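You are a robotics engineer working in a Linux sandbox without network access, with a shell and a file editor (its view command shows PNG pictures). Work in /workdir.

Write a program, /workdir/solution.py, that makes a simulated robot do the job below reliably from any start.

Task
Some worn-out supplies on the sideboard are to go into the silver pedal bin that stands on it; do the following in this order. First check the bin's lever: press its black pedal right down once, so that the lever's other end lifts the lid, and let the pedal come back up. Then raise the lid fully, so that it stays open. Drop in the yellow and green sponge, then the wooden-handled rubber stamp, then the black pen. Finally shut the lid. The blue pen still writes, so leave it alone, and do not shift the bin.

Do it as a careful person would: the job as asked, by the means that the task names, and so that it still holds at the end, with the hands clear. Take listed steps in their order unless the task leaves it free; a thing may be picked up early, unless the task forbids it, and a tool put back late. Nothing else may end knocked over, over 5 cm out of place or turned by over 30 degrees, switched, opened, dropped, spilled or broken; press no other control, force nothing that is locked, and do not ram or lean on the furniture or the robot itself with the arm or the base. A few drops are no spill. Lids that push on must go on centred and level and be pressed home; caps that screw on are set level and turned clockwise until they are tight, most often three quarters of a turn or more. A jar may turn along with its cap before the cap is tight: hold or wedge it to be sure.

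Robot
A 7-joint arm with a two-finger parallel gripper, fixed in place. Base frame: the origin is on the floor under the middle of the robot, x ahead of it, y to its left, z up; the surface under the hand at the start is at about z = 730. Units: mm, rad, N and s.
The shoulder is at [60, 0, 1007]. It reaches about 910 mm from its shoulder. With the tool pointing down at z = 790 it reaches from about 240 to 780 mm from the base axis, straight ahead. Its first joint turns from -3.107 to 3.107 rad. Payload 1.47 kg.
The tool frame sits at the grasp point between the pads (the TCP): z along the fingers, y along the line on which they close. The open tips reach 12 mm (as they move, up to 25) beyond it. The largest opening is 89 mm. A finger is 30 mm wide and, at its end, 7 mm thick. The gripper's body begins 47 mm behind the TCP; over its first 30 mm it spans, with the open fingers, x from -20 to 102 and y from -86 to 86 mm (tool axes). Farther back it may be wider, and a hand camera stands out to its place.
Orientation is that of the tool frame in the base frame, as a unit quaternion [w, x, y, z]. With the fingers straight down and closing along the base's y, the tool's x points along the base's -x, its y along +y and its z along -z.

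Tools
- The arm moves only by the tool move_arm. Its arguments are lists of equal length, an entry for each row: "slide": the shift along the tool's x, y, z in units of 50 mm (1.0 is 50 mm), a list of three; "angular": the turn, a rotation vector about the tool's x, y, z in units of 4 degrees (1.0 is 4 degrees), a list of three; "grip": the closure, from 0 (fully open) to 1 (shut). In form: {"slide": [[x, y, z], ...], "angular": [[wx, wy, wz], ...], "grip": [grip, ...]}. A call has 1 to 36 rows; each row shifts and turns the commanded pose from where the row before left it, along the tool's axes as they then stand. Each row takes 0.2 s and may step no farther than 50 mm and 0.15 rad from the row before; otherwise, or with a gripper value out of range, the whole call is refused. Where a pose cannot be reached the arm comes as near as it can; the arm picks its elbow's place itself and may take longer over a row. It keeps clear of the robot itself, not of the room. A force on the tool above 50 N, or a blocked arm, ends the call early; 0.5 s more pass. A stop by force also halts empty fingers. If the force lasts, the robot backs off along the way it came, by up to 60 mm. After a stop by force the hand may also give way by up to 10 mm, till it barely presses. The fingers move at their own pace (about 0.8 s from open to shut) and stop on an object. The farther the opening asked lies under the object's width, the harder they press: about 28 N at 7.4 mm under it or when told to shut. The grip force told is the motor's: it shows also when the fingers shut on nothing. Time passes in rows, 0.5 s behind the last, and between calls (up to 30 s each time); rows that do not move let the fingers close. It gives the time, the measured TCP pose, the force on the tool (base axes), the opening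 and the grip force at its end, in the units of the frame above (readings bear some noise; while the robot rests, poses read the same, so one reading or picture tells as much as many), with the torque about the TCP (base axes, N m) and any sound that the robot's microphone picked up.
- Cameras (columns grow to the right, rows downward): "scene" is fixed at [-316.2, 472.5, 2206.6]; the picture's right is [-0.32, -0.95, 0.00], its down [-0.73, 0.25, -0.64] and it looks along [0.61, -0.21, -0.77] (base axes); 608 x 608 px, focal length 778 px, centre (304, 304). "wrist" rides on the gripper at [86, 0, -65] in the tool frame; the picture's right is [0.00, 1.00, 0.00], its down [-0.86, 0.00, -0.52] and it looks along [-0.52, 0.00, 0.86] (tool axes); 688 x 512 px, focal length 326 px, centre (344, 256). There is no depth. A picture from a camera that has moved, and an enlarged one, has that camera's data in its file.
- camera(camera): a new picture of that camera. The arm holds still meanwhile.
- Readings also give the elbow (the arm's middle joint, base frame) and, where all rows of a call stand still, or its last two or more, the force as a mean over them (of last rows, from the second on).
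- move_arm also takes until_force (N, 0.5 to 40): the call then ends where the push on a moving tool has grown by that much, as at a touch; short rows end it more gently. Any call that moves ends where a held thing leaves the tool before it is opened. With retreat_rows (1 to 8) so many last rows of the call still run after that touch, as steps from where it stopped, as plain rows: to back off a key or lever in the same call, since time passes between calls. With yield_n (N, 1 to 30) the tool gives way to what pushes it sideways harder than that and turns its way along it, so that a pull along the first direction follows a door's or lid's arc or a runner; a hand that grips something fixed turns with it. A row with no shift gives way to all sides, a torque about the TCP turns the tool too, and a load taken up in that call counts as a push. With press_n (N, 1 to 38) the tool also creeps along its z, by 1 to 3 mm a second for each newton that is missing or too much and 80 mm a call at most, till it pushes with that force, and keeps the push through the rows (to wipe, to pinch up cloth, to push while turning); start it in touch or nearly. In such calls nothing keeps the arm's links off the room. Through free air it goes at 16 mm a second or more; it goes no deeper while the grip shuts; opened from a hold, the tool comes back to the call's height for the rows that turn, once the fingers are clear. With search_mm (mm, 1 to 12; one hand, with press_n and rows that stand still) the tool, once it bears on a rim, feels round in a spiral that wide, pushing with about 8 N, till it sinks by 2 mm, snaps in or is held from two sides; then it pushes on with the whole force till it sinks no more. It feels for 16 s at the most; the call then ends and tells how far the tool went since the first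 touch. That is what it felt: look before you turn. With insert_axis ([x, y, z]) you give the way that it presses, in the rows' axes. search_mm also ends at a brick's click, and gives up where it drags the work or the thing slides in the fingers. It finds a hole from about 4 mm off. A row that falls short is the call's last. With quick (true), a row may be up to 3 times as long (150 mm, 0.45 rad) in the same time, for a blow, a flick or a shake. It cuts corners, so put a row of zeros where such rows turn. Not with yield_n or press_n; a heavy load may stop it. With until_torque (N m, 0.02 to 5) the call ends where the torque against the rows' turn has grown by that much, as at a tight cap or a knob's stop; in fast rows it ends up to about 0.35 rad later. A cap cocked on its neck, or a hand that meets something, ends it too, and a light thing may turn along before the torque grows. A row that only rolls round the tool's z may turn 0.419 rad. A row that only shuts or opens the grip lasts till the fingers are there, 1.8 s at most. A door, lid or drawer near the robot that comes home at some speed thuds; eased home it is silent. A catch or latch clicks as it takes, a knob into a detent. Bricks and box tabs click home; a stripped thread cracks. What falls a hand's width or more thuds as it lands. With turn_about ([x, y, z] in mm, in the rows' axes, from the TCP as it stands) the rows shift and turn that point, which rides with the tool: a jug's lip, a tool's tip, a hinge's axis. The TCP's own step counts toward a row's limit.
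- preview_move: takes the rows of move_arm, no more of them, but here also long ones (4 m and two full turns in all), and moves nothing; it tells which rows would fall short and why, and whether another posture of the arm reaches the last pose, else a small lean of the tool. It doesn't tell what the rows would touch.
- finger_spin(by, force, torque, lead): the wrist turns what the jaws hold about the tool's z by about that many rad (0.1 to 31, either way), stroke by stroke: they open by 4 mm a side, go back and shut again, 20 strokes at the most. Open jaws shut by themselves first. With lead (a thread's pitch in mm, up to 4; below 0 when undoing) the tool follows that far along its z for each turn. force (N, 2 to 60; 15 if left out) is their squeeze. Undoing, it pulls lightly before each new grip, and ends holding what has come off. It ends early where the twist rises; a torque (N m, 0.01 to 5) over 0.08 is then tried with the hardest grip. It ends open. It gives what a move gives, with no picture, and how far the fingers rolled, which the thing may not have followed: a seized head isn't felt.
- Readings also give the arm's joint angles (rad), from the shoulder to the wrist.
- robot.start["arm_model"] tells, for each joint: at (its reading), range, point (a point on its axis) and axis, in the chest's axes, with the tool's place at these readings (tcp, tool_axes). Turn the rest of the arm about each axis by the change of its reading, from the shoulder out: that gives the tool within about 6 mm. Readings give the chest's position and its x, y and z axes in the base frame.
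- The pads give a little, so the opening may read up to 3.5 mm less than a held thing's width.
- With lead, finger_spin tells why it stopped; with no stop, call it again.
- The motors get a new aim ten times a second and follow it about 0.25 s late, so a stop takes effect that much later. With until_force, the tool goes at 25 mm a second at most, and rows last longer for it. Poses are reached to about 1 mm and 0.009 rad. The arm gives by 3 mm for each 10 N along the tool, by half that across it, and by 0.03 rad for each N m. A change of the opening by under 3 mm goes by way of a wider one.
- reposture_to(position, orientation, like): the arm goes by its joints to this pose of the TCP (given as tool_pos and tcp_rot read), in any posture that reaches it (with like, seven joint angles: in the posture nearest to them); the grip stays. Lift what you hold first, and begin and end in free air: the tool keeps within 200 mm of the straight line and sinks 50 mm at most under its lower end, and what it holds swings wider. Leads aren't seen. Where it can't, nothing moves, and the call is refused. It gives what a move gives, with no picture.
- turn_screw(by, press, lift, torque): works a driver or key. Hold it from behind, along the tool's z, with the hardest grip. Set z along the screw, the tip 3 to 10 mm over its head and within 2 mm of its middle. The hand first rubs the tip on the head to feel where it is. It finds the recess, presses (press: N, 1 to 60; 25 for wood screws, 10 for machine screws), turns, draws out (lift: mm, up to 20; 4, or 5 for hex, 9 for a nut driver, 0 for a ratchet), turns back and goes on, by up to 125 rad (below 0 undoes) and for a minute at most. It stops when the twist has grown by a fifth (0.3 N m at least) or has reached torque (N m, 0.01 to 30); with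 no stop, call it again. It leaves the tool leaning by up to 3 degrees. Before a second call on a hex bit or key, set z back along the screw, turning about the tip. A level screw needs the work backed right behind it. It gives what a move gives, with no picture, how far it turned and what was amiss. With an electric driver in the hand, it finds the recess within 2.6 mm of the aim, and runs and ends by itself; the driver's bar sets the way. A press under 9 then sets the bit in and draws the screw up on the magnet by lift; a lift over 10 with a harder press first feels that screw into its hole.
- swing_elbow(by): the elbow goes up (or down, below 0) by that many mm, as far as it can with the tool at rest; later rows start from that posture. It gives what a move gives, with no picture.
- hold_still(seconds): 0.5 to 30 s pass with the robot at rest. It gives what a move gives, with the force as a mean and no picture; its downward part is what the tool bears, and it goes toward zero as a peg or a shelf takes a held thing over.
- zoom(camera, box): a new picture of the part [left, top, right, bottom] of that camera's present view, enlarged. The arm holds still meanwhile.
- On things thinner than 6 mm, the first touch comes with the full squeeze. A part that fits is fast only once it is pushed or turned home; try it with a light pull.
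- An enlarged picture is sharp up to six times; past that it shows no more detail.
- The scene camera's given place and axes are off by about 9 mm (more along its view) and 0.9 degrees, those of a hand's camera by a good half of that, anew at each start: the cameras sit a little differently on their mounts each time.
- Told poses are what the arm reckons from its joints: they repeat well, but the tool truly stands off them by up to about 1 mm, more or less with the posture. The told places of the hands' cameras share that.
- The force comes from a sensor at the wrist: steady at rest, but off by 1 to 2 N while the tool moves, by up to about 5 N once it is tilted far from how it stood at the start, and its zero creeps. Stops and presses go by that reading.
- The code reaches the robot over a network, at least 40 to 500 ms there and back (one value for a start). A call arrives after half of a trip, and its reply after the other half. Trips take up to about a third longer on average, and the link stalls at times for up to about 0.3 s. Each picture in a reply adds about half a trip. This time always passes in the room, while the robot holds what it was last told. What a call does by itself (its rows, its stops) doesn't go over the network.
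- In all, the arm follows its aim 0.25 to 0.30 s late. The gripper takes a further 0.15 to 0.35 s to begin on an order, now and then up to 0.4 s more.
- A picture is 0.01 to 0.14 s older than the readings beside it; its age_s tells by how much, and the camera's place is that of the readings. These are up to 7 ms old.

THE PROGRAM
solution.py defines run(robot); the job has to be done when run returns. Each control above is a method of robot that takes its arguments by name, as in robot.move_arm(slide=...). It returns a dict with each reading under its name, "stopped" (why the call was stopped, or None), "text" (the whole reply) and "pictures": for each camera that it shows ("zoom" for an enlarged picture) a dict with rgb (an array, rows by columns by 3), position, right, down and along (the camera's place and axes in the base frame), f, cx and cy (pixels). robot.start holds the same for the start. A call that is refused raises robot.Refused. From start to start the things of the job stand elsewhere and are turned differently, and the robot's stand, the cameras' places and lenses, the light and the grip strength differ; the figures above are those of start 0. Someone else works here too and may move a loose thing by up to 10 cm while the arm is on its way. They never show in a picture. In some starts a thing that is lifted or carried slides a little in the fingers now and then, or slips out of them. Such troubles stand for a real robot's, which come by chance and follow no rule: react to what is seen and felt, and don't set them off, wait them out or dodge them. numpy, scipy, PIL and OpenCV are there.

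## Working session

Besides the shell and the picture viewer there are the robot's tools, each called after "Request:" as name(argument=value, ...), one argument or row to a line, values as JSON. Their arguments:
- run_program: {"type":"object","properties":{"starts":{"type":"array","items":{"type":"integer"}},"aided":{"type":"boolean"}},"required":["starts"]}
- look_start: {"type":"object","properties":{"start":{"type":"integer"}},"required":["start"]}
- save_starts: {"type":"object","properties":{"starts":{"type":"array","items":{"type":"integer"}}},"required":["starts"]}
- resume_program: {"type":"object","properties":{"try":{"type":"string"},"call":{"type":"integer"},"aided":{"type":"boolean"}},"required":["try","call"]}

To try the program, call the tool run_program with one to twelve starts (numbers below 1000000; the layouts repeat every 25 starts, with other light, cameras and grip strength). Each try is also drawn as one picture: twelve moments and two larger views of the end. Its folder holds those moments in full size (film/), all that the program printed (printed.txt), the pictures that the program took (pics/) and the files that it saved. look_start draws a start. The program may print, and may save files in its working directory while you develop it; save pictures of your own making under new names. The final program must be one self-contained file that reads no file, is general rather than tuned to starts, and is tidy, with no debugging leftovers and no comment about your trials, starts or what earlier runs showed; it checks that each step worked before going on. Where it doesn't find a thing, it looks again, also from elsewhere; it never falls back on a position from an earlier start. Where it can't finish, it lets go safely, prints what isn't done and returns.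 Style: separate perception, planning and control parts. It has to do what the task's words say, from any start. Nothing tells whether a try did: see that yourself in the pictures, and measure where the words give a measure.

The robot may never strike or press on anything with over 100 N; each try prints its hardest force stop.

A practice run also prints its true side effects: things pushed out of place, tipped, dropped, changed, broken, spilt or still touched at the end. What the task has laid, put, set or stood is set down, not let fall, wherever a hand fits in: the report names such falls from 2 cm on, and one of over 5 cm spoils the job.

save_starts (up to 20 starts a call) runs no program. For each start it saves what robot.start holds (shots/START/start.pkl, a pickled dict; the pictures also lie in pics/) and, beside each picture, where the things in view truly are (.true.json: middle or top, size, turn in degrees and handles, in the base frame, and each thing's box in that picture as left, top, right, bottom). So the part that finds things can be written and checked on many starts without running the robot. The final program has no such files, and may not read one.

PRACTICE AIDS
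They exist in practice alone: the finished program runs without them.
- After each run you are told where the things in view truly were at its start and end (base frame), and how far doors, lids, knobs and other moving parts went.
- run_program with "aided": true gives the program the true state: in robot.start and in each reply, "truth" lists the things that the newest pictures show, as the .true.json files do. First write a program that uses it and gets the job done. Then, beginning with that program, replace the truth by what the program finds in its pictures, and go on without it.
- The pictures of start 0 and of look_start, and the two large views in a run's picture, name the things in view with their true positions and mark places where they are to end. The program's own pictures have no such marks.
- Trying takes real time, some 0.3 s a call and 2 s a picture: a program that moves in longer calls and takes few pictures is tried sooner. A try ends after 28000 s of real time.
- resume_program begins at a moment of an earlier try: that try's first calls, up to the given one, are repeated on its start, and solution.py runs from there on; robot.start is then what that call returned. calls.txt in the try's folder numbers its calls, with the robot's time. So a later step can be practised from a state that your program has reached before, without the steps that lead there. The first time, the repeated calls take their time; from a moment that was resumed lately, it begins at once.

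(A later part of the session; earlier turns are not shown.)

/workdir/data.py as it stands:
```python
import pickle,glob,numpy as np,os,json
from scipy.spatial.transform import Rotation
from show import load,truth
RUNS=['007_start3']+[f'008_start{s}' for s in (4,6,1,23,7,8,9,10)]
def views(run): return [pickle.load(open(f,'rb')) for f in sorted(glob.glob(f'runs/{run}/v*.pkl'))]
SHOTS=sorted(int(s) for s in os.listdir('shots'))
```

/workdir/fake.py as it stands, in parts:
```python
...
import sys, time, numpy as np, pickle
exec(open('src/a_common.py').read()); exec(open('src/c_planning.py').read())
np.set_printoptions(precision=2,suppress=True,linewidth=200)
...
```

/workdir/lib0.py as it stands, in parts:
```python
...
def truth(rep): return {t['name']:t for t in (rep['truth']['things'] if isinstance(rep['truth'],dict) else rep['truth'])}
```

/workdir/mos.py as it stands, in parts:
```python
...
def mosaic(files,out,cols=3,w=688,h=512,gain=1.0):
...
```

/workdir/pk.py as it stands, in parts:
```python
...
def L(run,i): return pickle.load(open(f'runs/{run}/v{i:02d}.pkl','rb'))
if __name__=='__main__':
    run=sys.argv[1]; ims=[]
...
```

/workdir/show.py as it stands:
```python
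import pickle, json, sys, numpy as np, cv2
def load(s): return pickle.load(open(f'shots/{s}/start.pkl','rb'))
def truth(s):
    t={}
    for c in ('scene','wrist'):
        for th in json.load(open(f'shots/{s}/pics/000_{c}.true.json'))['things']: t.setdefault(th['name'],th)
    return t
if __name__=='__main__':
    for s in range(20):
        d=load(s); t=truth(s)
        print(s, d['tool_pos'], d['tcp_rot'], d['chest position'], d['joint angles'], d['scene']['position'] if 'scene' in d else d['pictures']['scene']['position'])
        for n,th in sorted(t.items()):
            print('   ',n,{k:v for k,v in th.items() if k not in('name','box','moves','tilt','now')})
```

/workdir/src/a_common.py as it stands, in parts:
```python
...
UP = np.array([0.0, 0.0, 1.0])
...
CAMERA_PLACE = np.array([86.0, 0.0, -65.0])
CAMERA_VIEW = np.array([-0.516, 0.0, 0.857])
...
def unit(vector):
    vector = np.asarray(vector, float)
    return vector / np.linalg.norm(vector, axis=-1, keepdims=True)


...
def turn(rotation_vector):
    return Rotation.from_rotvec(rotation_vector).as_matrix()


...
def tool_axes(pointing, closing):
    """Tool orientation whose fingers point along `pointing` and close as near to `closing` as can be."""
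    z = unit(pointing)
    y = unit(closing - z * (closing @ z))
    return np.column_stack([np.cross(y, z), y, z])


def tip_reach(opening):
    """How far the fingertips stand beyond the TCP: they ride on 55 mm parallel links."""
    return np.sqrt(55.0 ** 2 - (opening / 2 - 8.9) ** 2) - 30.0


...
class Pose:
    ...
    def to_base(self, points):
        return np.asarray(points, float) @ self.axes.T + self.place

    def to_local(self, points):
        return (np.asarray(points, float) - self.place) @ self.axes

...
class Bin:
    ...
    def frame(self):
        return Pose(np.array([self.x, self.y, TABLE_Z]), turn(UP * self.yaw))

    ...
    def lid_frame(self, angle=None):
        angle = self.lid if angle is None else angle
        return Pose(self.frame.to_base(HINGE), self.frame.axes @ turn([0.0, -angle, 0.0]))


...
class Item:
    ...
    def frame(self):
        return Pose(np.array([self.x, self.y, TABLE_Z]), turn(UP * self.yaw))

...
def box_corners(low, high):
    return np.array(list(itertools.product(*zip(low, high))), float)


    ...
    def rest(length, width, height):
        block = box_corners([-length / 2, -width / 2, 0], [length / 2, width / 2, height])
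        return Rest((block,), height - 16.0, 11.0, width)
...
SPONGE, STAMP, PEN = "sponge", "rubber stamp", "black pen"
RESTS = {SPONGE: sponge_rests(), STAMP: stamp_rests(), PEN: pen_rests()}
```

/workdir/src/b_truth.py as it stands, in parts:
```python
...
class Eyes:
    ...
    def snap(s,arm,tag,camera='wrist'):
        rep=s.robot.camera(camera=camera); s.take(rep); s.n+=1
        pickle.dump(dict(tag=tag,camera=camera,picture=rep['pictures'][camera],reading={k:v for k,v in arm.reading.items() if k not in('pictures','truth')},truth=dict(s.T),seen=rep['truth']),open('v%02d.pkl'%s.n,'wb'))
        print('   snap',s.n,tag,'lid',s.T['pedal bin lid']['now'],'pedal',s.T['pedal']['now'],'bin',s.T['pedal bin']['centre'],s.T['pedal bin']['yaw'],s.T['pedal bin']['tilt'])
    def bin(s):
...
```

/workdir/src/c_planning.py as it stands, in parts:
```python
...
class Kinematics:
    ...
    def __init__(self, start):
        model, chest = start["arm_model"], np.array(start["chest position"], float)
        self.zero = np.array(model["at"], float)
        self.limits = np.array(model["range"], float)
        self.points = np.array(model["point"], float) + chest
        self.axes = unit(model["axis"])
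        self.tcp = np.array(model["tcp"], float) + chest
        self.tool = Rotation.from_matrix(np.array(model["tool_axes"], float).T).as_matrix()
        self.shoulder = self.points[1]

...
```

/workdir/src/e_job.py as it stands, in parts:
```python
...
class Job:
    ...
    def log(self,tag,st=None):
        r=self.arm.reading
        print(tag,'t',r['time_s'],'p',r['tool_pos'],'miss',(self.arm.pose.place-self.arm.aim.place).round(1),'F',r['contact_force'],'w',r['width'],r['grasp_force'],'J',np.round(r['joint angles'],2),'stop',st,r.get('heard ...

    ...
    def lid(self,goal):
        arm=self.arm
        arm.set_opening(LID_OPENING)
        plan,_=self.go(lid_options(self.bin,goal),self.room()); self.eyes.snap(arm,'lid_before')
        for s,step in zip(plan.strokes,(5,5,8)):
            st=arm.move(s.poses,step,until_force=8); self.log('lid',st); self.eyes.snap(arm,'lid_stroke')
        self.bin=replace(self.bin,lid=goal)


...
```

View /workdir/my/m.png

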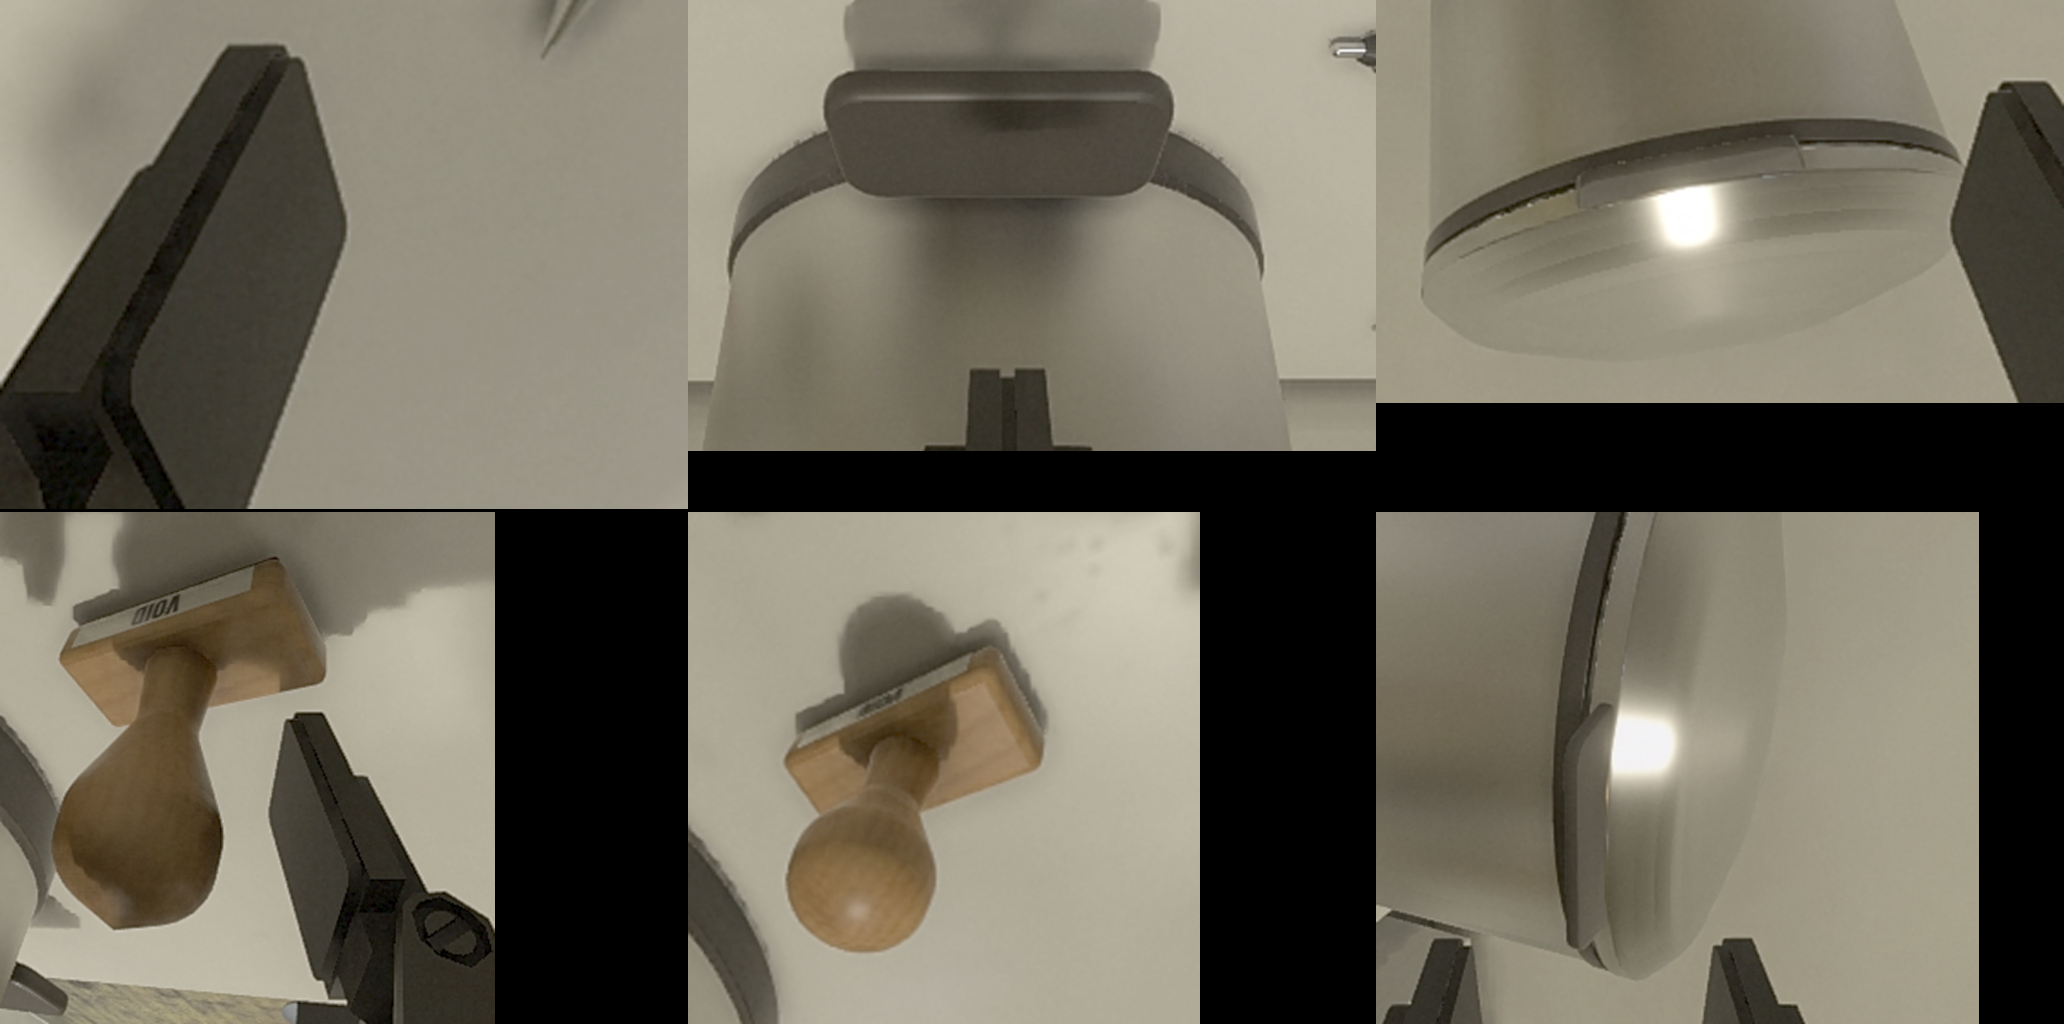

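```bash
cd /workdir; cat > cal.py <<'E'
import sys,numpy as np,cv2,pickle
from scipy import ndimage,optimize,sparse
from data import *
exec(open('src/a_common.py').read())
np.set_printoptions(precision=2,suppress=True,linewidth=200)
CAM=tool_axes(CAMERA_VIEW,np.array([0,1.,0])); CAM=np.column_stack([CAM[:,1],-CAM[:,0],CAM[:,2]])
D0=dict(fa=15,ft=7,fin=0,ftip=0,fpad=0,rf=126,zf=22,rf0=127,rr=126,zr=330,pfar=177,pnear=123,pw=46,ptop=44,pbot=34,tfar=275,tw=39,ttop=5.5,tbot=-1.5,hx=-125,hz=349)
FIX=('rf0',)
def seg(a,b,n): 
    s=np.linspace(0,1,n)[:,None]; a=np.array(a,float);b=np.array(b,float); return a+(b-a)*s
def model(D,v):
    """returns dict name->(P,T,Dark,frame)"""
    out={}
    w=v['w']; tip=tip_reach(w)+D['ftip']; a=D['fa']
    P=[];T=[];K=[]
    for s in (1,-1):
        i=s*(w/2+D['fin']); o=s*(w/2+D['ft']); pt=tip+D['fpad']
        S=[((a,o,tip-14),(a,o,tip-2),(0,-s,0),6),((a,o-s*1,tip),(a,o-s*4,tip),(0,0,-1),3)]
        if w>35: S+=[((a-4,i,pt),(-a+4,i,pt),(0,0,-1),7),((-a,i,pt-5),(-a,i,pt-28),(1,0,0),7)]
        for p,q,k,n in S: P.append(seg(p,q,n));T.append(np.tile(np.subtract(q,p),(n,1)));K.append(np.tile(k,(n,1)))
    out['finger']=(v['tool'].to_base(np.vstack(P)),np.vstack(T)@v['tool'].axes.T,np.vstack(K)@v['tool'].axes.T)
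    F=v['bin'].frame; A=np.radians(np.arange(-180,180,4)); c,s=np.cos(A),np.sin(A); z=0*A
    rad=np.column_stack([c,s,z]); tan=np.column_stack([-s,c,z])
    for n,r,h,k in (('foot',D['rf'],D['zf'],-1),('rim',D['rr'],D['zr'],1)):
        out[n]=(F.to_base(rad*r+UP*h),tan@F.axes.T,np.tile(UP*k,(len(A),1)))
    return out
def slab(near,far,hw,bot,top,r,back=True):
    pts=[]
    for cx,cy,a0 in ((far-r,hw-r,0),(near+r,hw-r,90),(near+r,-hw+r,180),(far-r,-hw+r,270)):
        for a in np.radians(a0+np.array([0,45,90])): pts.append((cx+r*np.cos(a),cy+r*np.sin(a)))
    pts=np.array(pts); return np.vstack([np.column_stack([pts,np.full(len(pts),z)]) for z in (bot,top)])
def solids(D,v):
    b=v['bin']; lid=Pose(b.frame.to_base([D['hx'],0,D['hz']]),b.lid_frame().axes)
    return dict(pedal=b.frame.to_base(slab(D['pnear'],D['pfar'],D['pw'],D['pbot'],D['ptop'],10)),tab=lid.to_base(slab(235,D['tfar'],D['tw'],D['tbot'],D['ttop'],7)))
def cam(v,m): return Pose(v['cam'].place+v['tool'].axes@m[:3],v['cam'].axes@turn(m[3:6]/100)),v['f']*(1+m[6]/100)
def proj(c,P):
    l=c[0].to_local(P); return l[:,:2]/np.maximum(l[:,2:],1e-3)*c[1]+[343.5,255.5]
def handmask(v,m):
    c=cam(v,m); M=np.zeros((512,688),np.uint8); w=v['w']; t=tip_reach(w)
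    for s in (1,-1):
        for lo,hi in (((-17,w/2-2,t-40),(17,w/2+10,t+2)),((-17,w/2-2,t-50),(19,w/2+18,t-16)),((-20,w/2-12,-60),(22,w/2+34,t-36))):
            p=proj(c,v['tool'].to_base(box_corners(lo,hi)*[1,s,1])); cv2.fillConvexPoly(M,cv2.convexHull(p.astype(np.int32)),1)
    return M
def hidden(v,c,P):
    F=v['bin'].frame; o=F.to_local(c[0].place); p=F.to_local(P); s=np.linspace(0.02,0.98,40)[:,None,None]; q=p+(o-p)*s
    return ((np.hypot(q[...,0],q[...,1])<122)&(q[...,2]<365)).any(0)
def gather(D,v,m,W):
    c=cam(v,m); obs=[]; HM=handmask(v,m)
    def search(name,ref,uv,n,ok):
        ok=ok&(uv>4).all(1)&(uv<[683,507]).all(1)
        if name!='finger':
            i=np.clip(uv,0,[687,511]).astype(int); ok&=HM[i[:,1],i[:,0]]==0
        t=np.arange(-W-3,W+3.01,0.5); q=uv[:,None]+n[:,None]*t[:,None]
        I=ndimage.map_coordinates(v['g'],[q[...,1],q[...,0]],order=1,mode='nearest')
        g=(I[:,8:-4]-I[:,4:-8]); con=(I[:,12:]-I[:,:-12])/(I[:,12:]+10); tt=t[6:-6]
        k=np.argmax(g*np.clip(con,0,1)*np.exp(-0.5*(tt/W)**2),1); r=np.arange(len(k)); ok&=(con[r,k]>0.2)&(k>0)&(k<len(tt)-1)
        k=np.clip(k,1,len(tt)-2); a,b,d=g[r,k-1],g[r,k],g[r,k+1]; off=np.clip(0.5*(a-d)/np.minimum(a-2*b+d,-1e-6),-1,1)*0.5
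        obs.append((name,[x[ok] for x in ref],(uv+n*(tt[k]+off)[:,None])[ok],n[ok]))
    for name,(P,T,K) in model(D,v).items():
        uv=proj(c,P); t=unit(proj(c,P+unit(T))-uv); n=t[:,::-1]*[1,-1]; n*=-np.sign(np.sum(n*(proj(c,P+K)-uv),1))[:,None]
        ok=c[0].to_local(P)[:,2]>20
        if name!='finger':
            rad=unit((P-v['bin'].frame.place)*[1,1,0]); ok&=np.sum(rad*unit(c[0].place-P),1)>0.12
            for S in solids(D,v).values():
                if (c[0].to_local(S)[:,2]>10).all():
                    h=cv2.convexHull(proj(c,S).astype(np.float32)); ok&=np.array([cv2.pointPolygonTest(h,(float(x),float(y)),True)<-5 for x,y in uv])
        search(name,[np.arange(len(P))],uv,n,ok)
    for name,S in solids(D,v).items():
        if (c[0].to_local(S)[:,2]<10).any() or (name=='tab' and v['bin'].lid<1): continue
        uv=proj(c,S); h=cv2.convexHull(uv.astype(np.float32),returnPoints=False)[:,0]; I=[];J=[];Sh=[]
        for i,j in zip(h,np.roll(h,-1)):
            k=int(np.linalg.norm(S[i]-S[j])/5); 
            if k>=3: I+=[i]*k;J+=[j]*k;Sh+=list((np.arange(k)+.5)/k)
        I,J,Sh=np.array(I),np.array(J),np.array(Sh)[:,None]; P=S[I]*(1-Sh)+S[J]*Sh; p=proj(c,P); n=unit(uv[J]-uv[I])[:,::-1]*[1,-1]; n*=np.sign(np.sum(n*(p-uv.mean(0)),1))[:,None]
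        ok=~hidden(v,c,P)
        if name=='tab': ok&=np.hypot(*(v['bin'].lid_frame().to_local(P)[:,:2]-[125,0]).T)>131
        else: ok&=v['bin'].frame.to_local(P)[:,0]>130
        search(name,[I,J,Sh],p,n,ok)
    return obs
def resid(D,v,m,obs):
    c=cam(v,m); M=model(D,v); S=solids(D,v); out=[]
    for name,ref,q,n in obs:
        P=M[name][0][ref[0]] if name in M else S[name][ref[0]]*(1-ref[2])+S[name][ref[1]]*ref[2]
        out.append(np.sum((proj(c,P)-q)*n,1))
    return out
def mk(p,w,t,lid=0):
    c=Pose(np.array(p['position']),np.column_stack([p['right'],p['down'],p['along']])); R=c.axes@CAM.T
    return dict(cam=c,tool=Pose(c.place-R@CAMERA_PLACE,R),f=p['f'],w=w,rgb=p['rgb'],g=cv2.GaussianBlur(p['rgb'].astype(np.float32).mean(2),(0,0),0.9),bin=Bin(t['centre'][0],t['centre'][1],np.radians(t['yaw']-90),np.radians(lid)))
V=[]
for r in RUNS:
    s=int(r.split('start')[1]); d=load(s); vs=[dict(mk(d['pictures']['wrist'],88.7,truth(s)['pedal bin']),tag='start')]
    for d in views(r):
        if d['camera']=='wrist' and d['tag'].split()[0] in('look','look2','pedal','lid_before','lid_stroke','grip'):
            w=d['reading']['width']; w=88.7 if w>87 else 46 if abs(w-46)<2 else w
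            vs.append(dict(mk(d['picture'],w,d['truth']['pedal bin'],d['truth']['pedal bin lid']['now']),tag=d['tag']))
    V.append(vs)
if __name__=='__main__':
    D=dict(D0); keys=[k for k in D if k not in FIX]; M=np.zeros((len(V),7))
    for it,W in enumerate((22,14,8,5,3,3)):
        O=[[gather(D,v,m,W) for v in vs] for vs,m in zip(V,M)]
        def f(x):
            d=dict(D,**dict(zip(keys,x))); mm=x[len(keys):].reshape(-1,7)
            return np.concatenate([np.concatenate([np.concatenate(resid(d,v,m,o)) for v,o in zip(vs,os)]) for vs,m,os in zip(V,mm,O)]+[(mm/[4,4,4,.6,.6,.6,0.3]).ravel(),(x[:len(keys)]-[D0[k] for k in keys])/(0.3 if it<1 else 3)])
        n=[sum(len(o[2]) for os in oo for o in os) for oo in O]; S=sparse.lil_matrix((sum(n)+M.size+len(keys),len(keys)+M.size)); S[:,:len(keys)]=1; a=0
        for i,k in enumerate(n): S[a:a+k,len(keys)+7*i:len(keys)+7*i+7]=1; a+=k
        for i in range(M.size): S[a+i,len(keys)+i]=1
        r=optimize.least_squares(f,np.r_[[D[k] for k in keys],M.ravel()],loss='soft_l1',f_scale=W/6,jac_sparsity=S,max_nfev=6,x_scale='jac')
        D.update(zip(keys,r.x)); M=r.x[len(keys):].reshape(-1,7); print(W,np.median(abs(r.fun)).round(2),{k:round(float(D[k]),1) for k in keys},flush=True)
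    print(M); pickle.dump((D,M),open('my/cal.pkl','wb'))
    R={}
    for vs,m,os in zip(V,M,O):
        for v,o in zip(vs,os):
            for ob,rr in zip(o,resid(D,v,m,o)): R.setdefault((ob[0],v['tag'].split()[0]),[]).append(rr)
    for k,r in sorted(R.items()):
        r=np.concatenate(r)
        if len(r): print(k,len(r),np.median(r).round(2),np.median(abs(r)).round(2))
E
time python3 cal.py
```

```text
22 0.77 {'fa': 15.0, 'ft': 7.4, 'fin': 0.1, 'ftip': -0.9, 'fpad': 0.3, 'rf': 121.8, 'zf': 26.0, 'rr': 121.1, 'zr': 336.6, 'pfar': 173.8, 'pnear': 123.0, 'pw': 47.4, 'ptop': 42.6, 'pbot': 35.6, 'tfar': 272.8, 'tw': 37.5, 'ttop': 5.4, 'tbot': 3.1, 'hx': -125.6, 'hz': 346.3}
14 0.59 {'fa': 15.0, 'ft': 7.4, 'fin': 0.2, 'ftip': -0.9, 'fpad': 0.4, 'rf': 121.9, 'zf': 26.3, 'rr': 121.1, 'zr': 336.9, 'pfar': 174.1, 'pnear': 122.6, 'pw': 47.0, 'ptop': 42.8, 'pbot': 35.5, 'tfar': 272.8, 'tw': 36.8, 'ttop': 5.4, 'tbot': 2.9, 'hx': -125.5, 'hz': 346.4}
8 0.49 {'fa': 15.1, 'ft': 7.4, 'fin': 0.2, 'ftip': -0.9, 'fpad': 0.4, 'rf': 121.9, 'zf': 26.4, 'rr': 121.3, 'zr': 337.0, 'pfar': 174.2, 'pnear': 122.9, 'pw': 46.8, 'ptop': 43.2, 'pbot': 35.5, 'tfar': 272.8, 'tw': 36.5, 'ttop': 5.4, 'tbot': 2.6, 'hx': -125.4, 'hz': 346.4}
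5 0.37 {'fa': 15.2, 'ft': 7.2, 'fin': 0.2, 'ftip': -1.4, 'fpad': 0.8, 'rf': 122.2, 'zf': 26.8, 'rr': 122.4, 'zr': 337.6, 'pfar': 174.7, 'pnear': 124.0, 'pw': 46.6, 'ptop': 43.4, 'pbot': 35.8, 'tfar': 272.8, 'tw': 36.0, 'ttop': 5.3, 'tbot': 1.9, 'hx': -125.5, 'hz': 346.4}
3 0.32 {'fa': 15.2, 'ft': 7.1, 'fin': 0.2, 'ftip': -1.7, 'fpad': 1.0, 'rf': 122.5, 'zf': 27.2, 'rr': 123.5, 'zr': 338.3, 'pfar': 175.1, 'pnear': 122.7, 'pw': 46.8, 'ptop': 43.0, 'pbot': 36.1, 'tfar': 272.7, 'tw': 35.8, 'ttop': 5.0, 'tbot': 1.1, 'hx': -125.7, 'hz': 346.3}
3 0.33 {'fa': 15.3, 'ft': 7.1, 'fin': 0.2, 'ftip': -1.8, 'fpad': 1.1, 'rf': 122.6, 'zf': 27.3, 'rr': 123.6, 'zr': 338.4, 'pfar': 175.1, 'pnear': 123.0, 'pw': 46.8, 'ptop': 43.0, 'pbot': 36.1, 'tfar': 272.7, 'tw': 35.7, 'ttop': 5.0, 'tbot': 1.0, 'hx': -125.7, 'hz': 346.3}
[[-5.14 -6.94  8.56 -0.5  -0.69  0.42 -0.1 ]
 [-1.49 -0.34  7.21  0.23 -0.15 -0.23 -1.16]
 [-1.83  1.05 -0.63  0.51  0.13 -0.97  0.02]
 [-1.78  2.74 -2.43 -0.58 -0.04  0.51  0.33]
 [-1.16  0.47  9.57 -0.21  0.06 -0.21 -0.13]
 [ 4.69 -0.36 -9.07 -0.59 -0.05 -0.42 -1.29]
 [-3.6  -1.88 -1.83  0.69  0.2   0.16 -1.88]
 [-2.46 -0.03  0.36  0.1  -0.93 -0.17 -0.28]
 [-3.   -2.55 -3.1   0.52  0.07 -0.85 -1.37]]
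('finger', 'grip') 1272 -0.11 0.3
('finger', 'lid_before') 792 -0.05 0.26
('finger', 'lid_stroke') 2271 -0.02 0.26
('finger', 'look') 410 0.1 0.27
('finger', 'look2') 413 0.13 0.26
('finger', 'pedal') 88 0.51 0.51
('finger', 'start') 407 0.15 0.33
('foot', 'grip') 439 -0.05 0.72
('foot', 'lid_before') 96 -0.24 0.69
('foot', 'lid_stroke') 95 -0.22 0.57
('foot', 'look') 146 0.06 0.27
('foot', 'look2') 160 0.24 0.38
('foot', 'pedal') 147 0.15 0.5
('foot', 'start') 188 0.13 0.28
('pedal', 'grip') 159 -0.08 0.33
('pedal', 'lid_before') 38 -0.24 0.95
('pedal', 'lid_stroke') 37 -0.03 0.89
('pedal', 'look') 234 -0.01 0.22
('pedal', 'look2') 219 -0.03 0.49
('pedal', 'pedal') 153 0.28 0.78
('pedal', 'start') 218 0.04 0.28
('rim', 'lid_before') 127 -0.08 0.44
('rim', 'lid_stroke') 309 0.11 0.64
('rim', 'look') 157 -0.06 0.41
('rim', 'look2') 176 -0.13 0.34
('rim', 'start') 107 -0.07 0.18
('tab', 'lid_before') 134 0.26 0.64
('tab', 'lid_stroke') 281 -0.02 0.83
real	0m45.792s
user	0m45.439s
sys	0m0.432s
```

```bash
cd /workdir; sed -e 's/v\[.f.\]\*(1+m\[6\]\/100)/v["f"]*(1+m[6]\/100),m[7]\/100,m[8:10]/' -e 's/l=c\[0\].to_local(P); return .*/l=c[0].to_local(P); x=l[:,:2]\/np.maximum(l[:,2:],1e-3); return x*(1+c[2]*np.minimum((x*x).sum(1,keepdims=True),3))*c[1]+[343.5,255.5]+c[3]/' -e 's/len(V),7/len(V),10/; s/reshape(-1,7)/reshape(-1,10)/g; s/7\*i+7/10*i+10/; s/7\*i:/10*i:/; s/.6,.6,.6,0.3\]/.6,.6,.6,3,3,3,3]/; s/(22,14,8,5,3,3)/(22,14,8,5,3,3,3)/' cal.py > cal2.py; time python3 cal2.py | tail -42
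```

```text
8 0.51 {'fa': 15.0, 'ft': 7.4, 'fin': 0.1, 'ftip': -0.7, 'fpad': 0.4, 'rf': 121.8, 'zf': 26.3, 'rr': 120.9, 'zr': 336.7, 'pfar': 174.0, 'pnear': 122.8, 'pw': 46.9, 'ptop': 42.9, 'pbot': 35.4, 'tfar': 272.6, 'tw': 35.4, 'ttop': 3.0, 'tbot': 6.9, 'hx': -124.5, 'hz': 346.3}
5 0.33 {'fa': 15.4, 'ft': 6.9, 'fin': 0.1, 'ftip': -1.7, 'fpad': 1.5, 'rf': 122.7, 'zf': 27.5, 'rr': 123.2, 'zr': 338.1, 'pfar': 174.8, 'pnear': 122.2, 'pw': 46.9, 'ptop': 42.7, 'pbot': 35.9, 'tfar': 272.4, 'tw': 35.3, 'ttop': 2.3, 'tbot': 6.5, 'hx': -124.5, 'hz': 346.5}
3 0.32 {'fa': 15.4, 'ft': 6.9, 'fin': 0.1, 'ftip': -1.8, 'fpad': 1.4, 'rf': 122.7, 'zf': 27.5, 'rr': 123.5, 'zr': 338.2, 'pfar': 174.8, 'pnear': 122.9, 'pw': 46.9, 'ptop': 42.7, 'pbot': 35.9, 'tfar': 272.4, 'tw': 35.5, 'ttop': 2.2, 'tbot': 6.3, 'hx': -124.6, 'hz': 346.5}
3 0.32 {'fa': 15.4, 'ft': 6.9, 'fin': 0.1, 'ftip': -1.8, 'fpad': 1.4, 'rf': 122.8, 'zf': 27.5, 'rr': 123.5, 'zr': 338.3, 'pfar': 174.8, 'pnear': 123.0, 'pw': 46.9, 'ptop': 42.7, 'pbot': 36.0, 'tfar': 272.4, 'tw': 35.5, 'ttop': 2.1, 'tbot': 6.1, 'hx': -124.8, 'hz': 346.5}
3 0.32 {'fa': 15.4, 'ft': 6.9, 'fin': 0.1, 'ftip': -1.8, 'fpad': 1.4, 'rf': 122.8, 'zf': 27.5, 'rr': 123.5, 'zr': 338.3, 'pfar': 174.8, 'pnear': 123.0, 'pw': 46.9, 'ptop': 42.7, 'pbot': 36.0, 'tfar': 272.4, 'tw': 35.5, 'ttop': 2.1, 'tbot': 6.1, 'hx': -124.8, 'hz': 346.5}
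[[-5.09 -7.04  8.84 -0.06 -0.    0.34 -0.12  0.64  2.21 -1.78]
 [-1.6  -0.52  7.58  0.33  0.17 -0.27 -0.82 -0.92  0.67 -0.54]
 [-1.92  1.13 -0.18  0.78  0.04 -0.95 -0.14  0.24 -0.09 -1.12]
 [-1.83  2.8  -2.12 -0.37  0.11  0.55  0.49 -0.21  0.72 -0.86]
 [-1.35  0.52  9.98 -0.2   0.21 -0.19 -0.02 -0.38  0.61 -0.06]
 [ 4.62 -0.32 -8.67 -0.33  0.31 -0.41 -1.18 -0.35  1.38 -1.09]
 [-3.18 -2.2  -2.01  1.64  0.38  0.08 -1.19 -0.56 -0.21 -3.66]
 [-2.65 -0.09  0.86  0.06 -0.97 -0.18 -0.28 -0.2  -0.29  0.01]
 [-2.8  -2.77 -3.06  1.04  0.24 -0.9  -0.87 -0.49 -0.02 -2.07]]
('finger', 'grip') 1277 -0.1 0.31
('finger', 'lid_before') 789 -0.05 0.26
('finger', 'lid_stroke') 2267 -0.03 0.27
('finger', 'look') 411 0.1 0.22
('finger', 'look2') 414 0.13 0.24
('finger', 'pedal') 155 2.44 2.44
('finger', 'start') 408 0.15 0.3
('foot', 'grip') 434 0.07 0.61
('foot', 'lid_before') 105 0.14 0.37
('foot', 'lid_stroke') 102 -0.04 0.38
('foot', 'look') 146 -0.07 0.35
('foot', 'look2') 159 0.01 0.23
('foot', 'pedal') 149 -0.22 0.43
('foot', 'start') 188 0.02 0.2
('pedal', 'grip') 160 -0.06 0.42
('pedal', 'lid_before') 42 -0.19 0.94
('pedal', 'lid_stroke') 40 0.06 0.77
('pedal', 'look') 234 0.06 0.16
('pedal', 'look2') 225 -0.01 0.39
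('pedal', 'pedal') 149 0.39 0.76
('pedal', 'start') 218 -0.07 0.31
('rim', 'lid_before') 127 0.04 0.49
('rim', 'lid_stroke') 326 0.12 0.6
('rim', 'look') 157 -0.09 0.38
('rim', 'look2') 179 -0.19 0.33
('rim', 'start') 107 -0.11 0.18
('tab', 'lid_before') 133 0.35 0.71
('tab', 'lid_stroke') 286 -0.04 0.85
real	1m2.323s
user	1m2.152s
sys	0m0.268s
```

```bash
cd /workdir; python3 cal.py >/dev/null; cat > col.py <<'E'
from cal import *
D,M=pickle.load(open('my/cal.pkl','rb'))
import matplotlib; matplotlib.use('Agg'); import matplotlib.pyplot as plt
E
python3 -c "import matplotlib" ; cat > col.py <<'E'
from cal import *
D,M=pickle.load(open('my/cal.pkl','rb'))
def items(b):
    def it(n,l,a):
        p=b.frame.to_base([*l,0]); return Item(n,RESTS[n][0],p[0],p[1],b.yaw+np.radians(a))
    return [it(SPONGE,(130,210),0),it(STAMP,(-10,210),90),it(PEN,(149,-175),90),it(PEN,(-80,-300),90)]
def sil(c,it):
    m=np.zeros((512,688),np.uint8)
    for p in it.rest.parts:
        P=it.frame.to_base(p)
        if (c[0].to_local(P)[:,2]<10).any(): return m
        cv2.fillConvexPoly(m,cv2.convexHull((proj(c,P)*8).astype(np.int32)),1,8,3)
    return m
if __name__=='__main__':
  canv=np.full((5,500,500),0,np.float32); 
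  for r,vs,m in zip(RUNS,V,M):
    v=vs[0]; A=np.radians(np.arange(-100,101,5)); P=np.vstack([v['bin'].frame.to_base(np.column_stack([R*np.cos(A),R*np.sin(A),0*A])) for R in (170,200,230)])
    uv=proj(cam(v,m),P).astype(int); ok=(uv>0).all(1)&(uv<[687,511]).all(1); px=v['rgb'][uv[ok,1],uv[ok,0]].astype(float); px=px[px.sum(1)>np.median(px.sum(1))]; white=np.median(px,0)
    print(r,white,white/white[1]); st={}
    for v in vs:
        if v['tag'].split()[0] not in('start','look','look2','pedal','grip'): continue
        im=cv2.GaussianBlur(v['rgb'].astype(np.float32),(0,0),1.0)*white[1]/white; l=np.log(im+6); ab=np.stack([l[...,0]-l[...,1],l[...,2]-l[...,1]],-1); c=cam(v,m); rest=np.ones((512,688),bool)
        for k,it in enumerate(items(v['bin'])):
            s=sil(c,it); rest&=cv2.dilate(s,np.ones((9,9)))==0
            if v['tag']=='grip rubber stamp' and k==0 or v['tag']=='grip black pen' and k<2: continue
            s=(cv2.erode(s,np.ones((3,3)))>0)&(handmask(v,m)==0)
            if hidden(v,c,it.points).any(): continue
            q=np.clip((ab[s]*200+250).astype(int),0,499); np.add.at(canv[k],(q[:,1],q[:,0]),1/max(len(q),200))
        q=np.clip((ab[rest]*200+250).astype(int),0,499); np.add.at(canv[4],(q[:,1],q[:,0]),1/2e4)
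  out=[]
  for k in range(5):
    im=cv2.applyColorMap(np.clip(np.log1p(canv[k]*2000)*45,0,255).astype(np.uint8),cv2.COLORMAP_JET)
    for g in range(10,500,40): im[g,::3]=200; im[::3,g]=200
    im[250]=255; im[:,250]=255; cv2.putText(im,['sponge','stamp','pen','blue','rest'][k],(5,30),0,1,(255,255,255),2); out.append(im)
  from mos import mosaic; mosaic(out,'my/m.png',3,500,500)
E
python3 col.py
```

```text
007_start3 [134. 131. 112.] [1.02 1.   0.85]
008_start4 [153. 153. 136.] [1.   1.   0.89]
008_start6 [167. 169. 149.] [0.99 1.   0.88]
008_start1 [157. 151. 135.] [1.04 1.   0.89]
008_start23 [128. 122. 101.] [1.05 1.   0.83]
008_start7 [137. 133. 113.] [1.03 1.   0.85]
008_start8 [167. 159. 134.] [1.05 1.   0.84]
008_start9 [134. 129. 110.] [1.04 1.   0.85]
008_start10 [132. 122. 101.] [1.08 1.   0.83]Traceback (most recent call last):
  File "<string>", line 1, in <module>
    import matplotlib
ModuleNotFoundError: No module named 'matplotlib'
```

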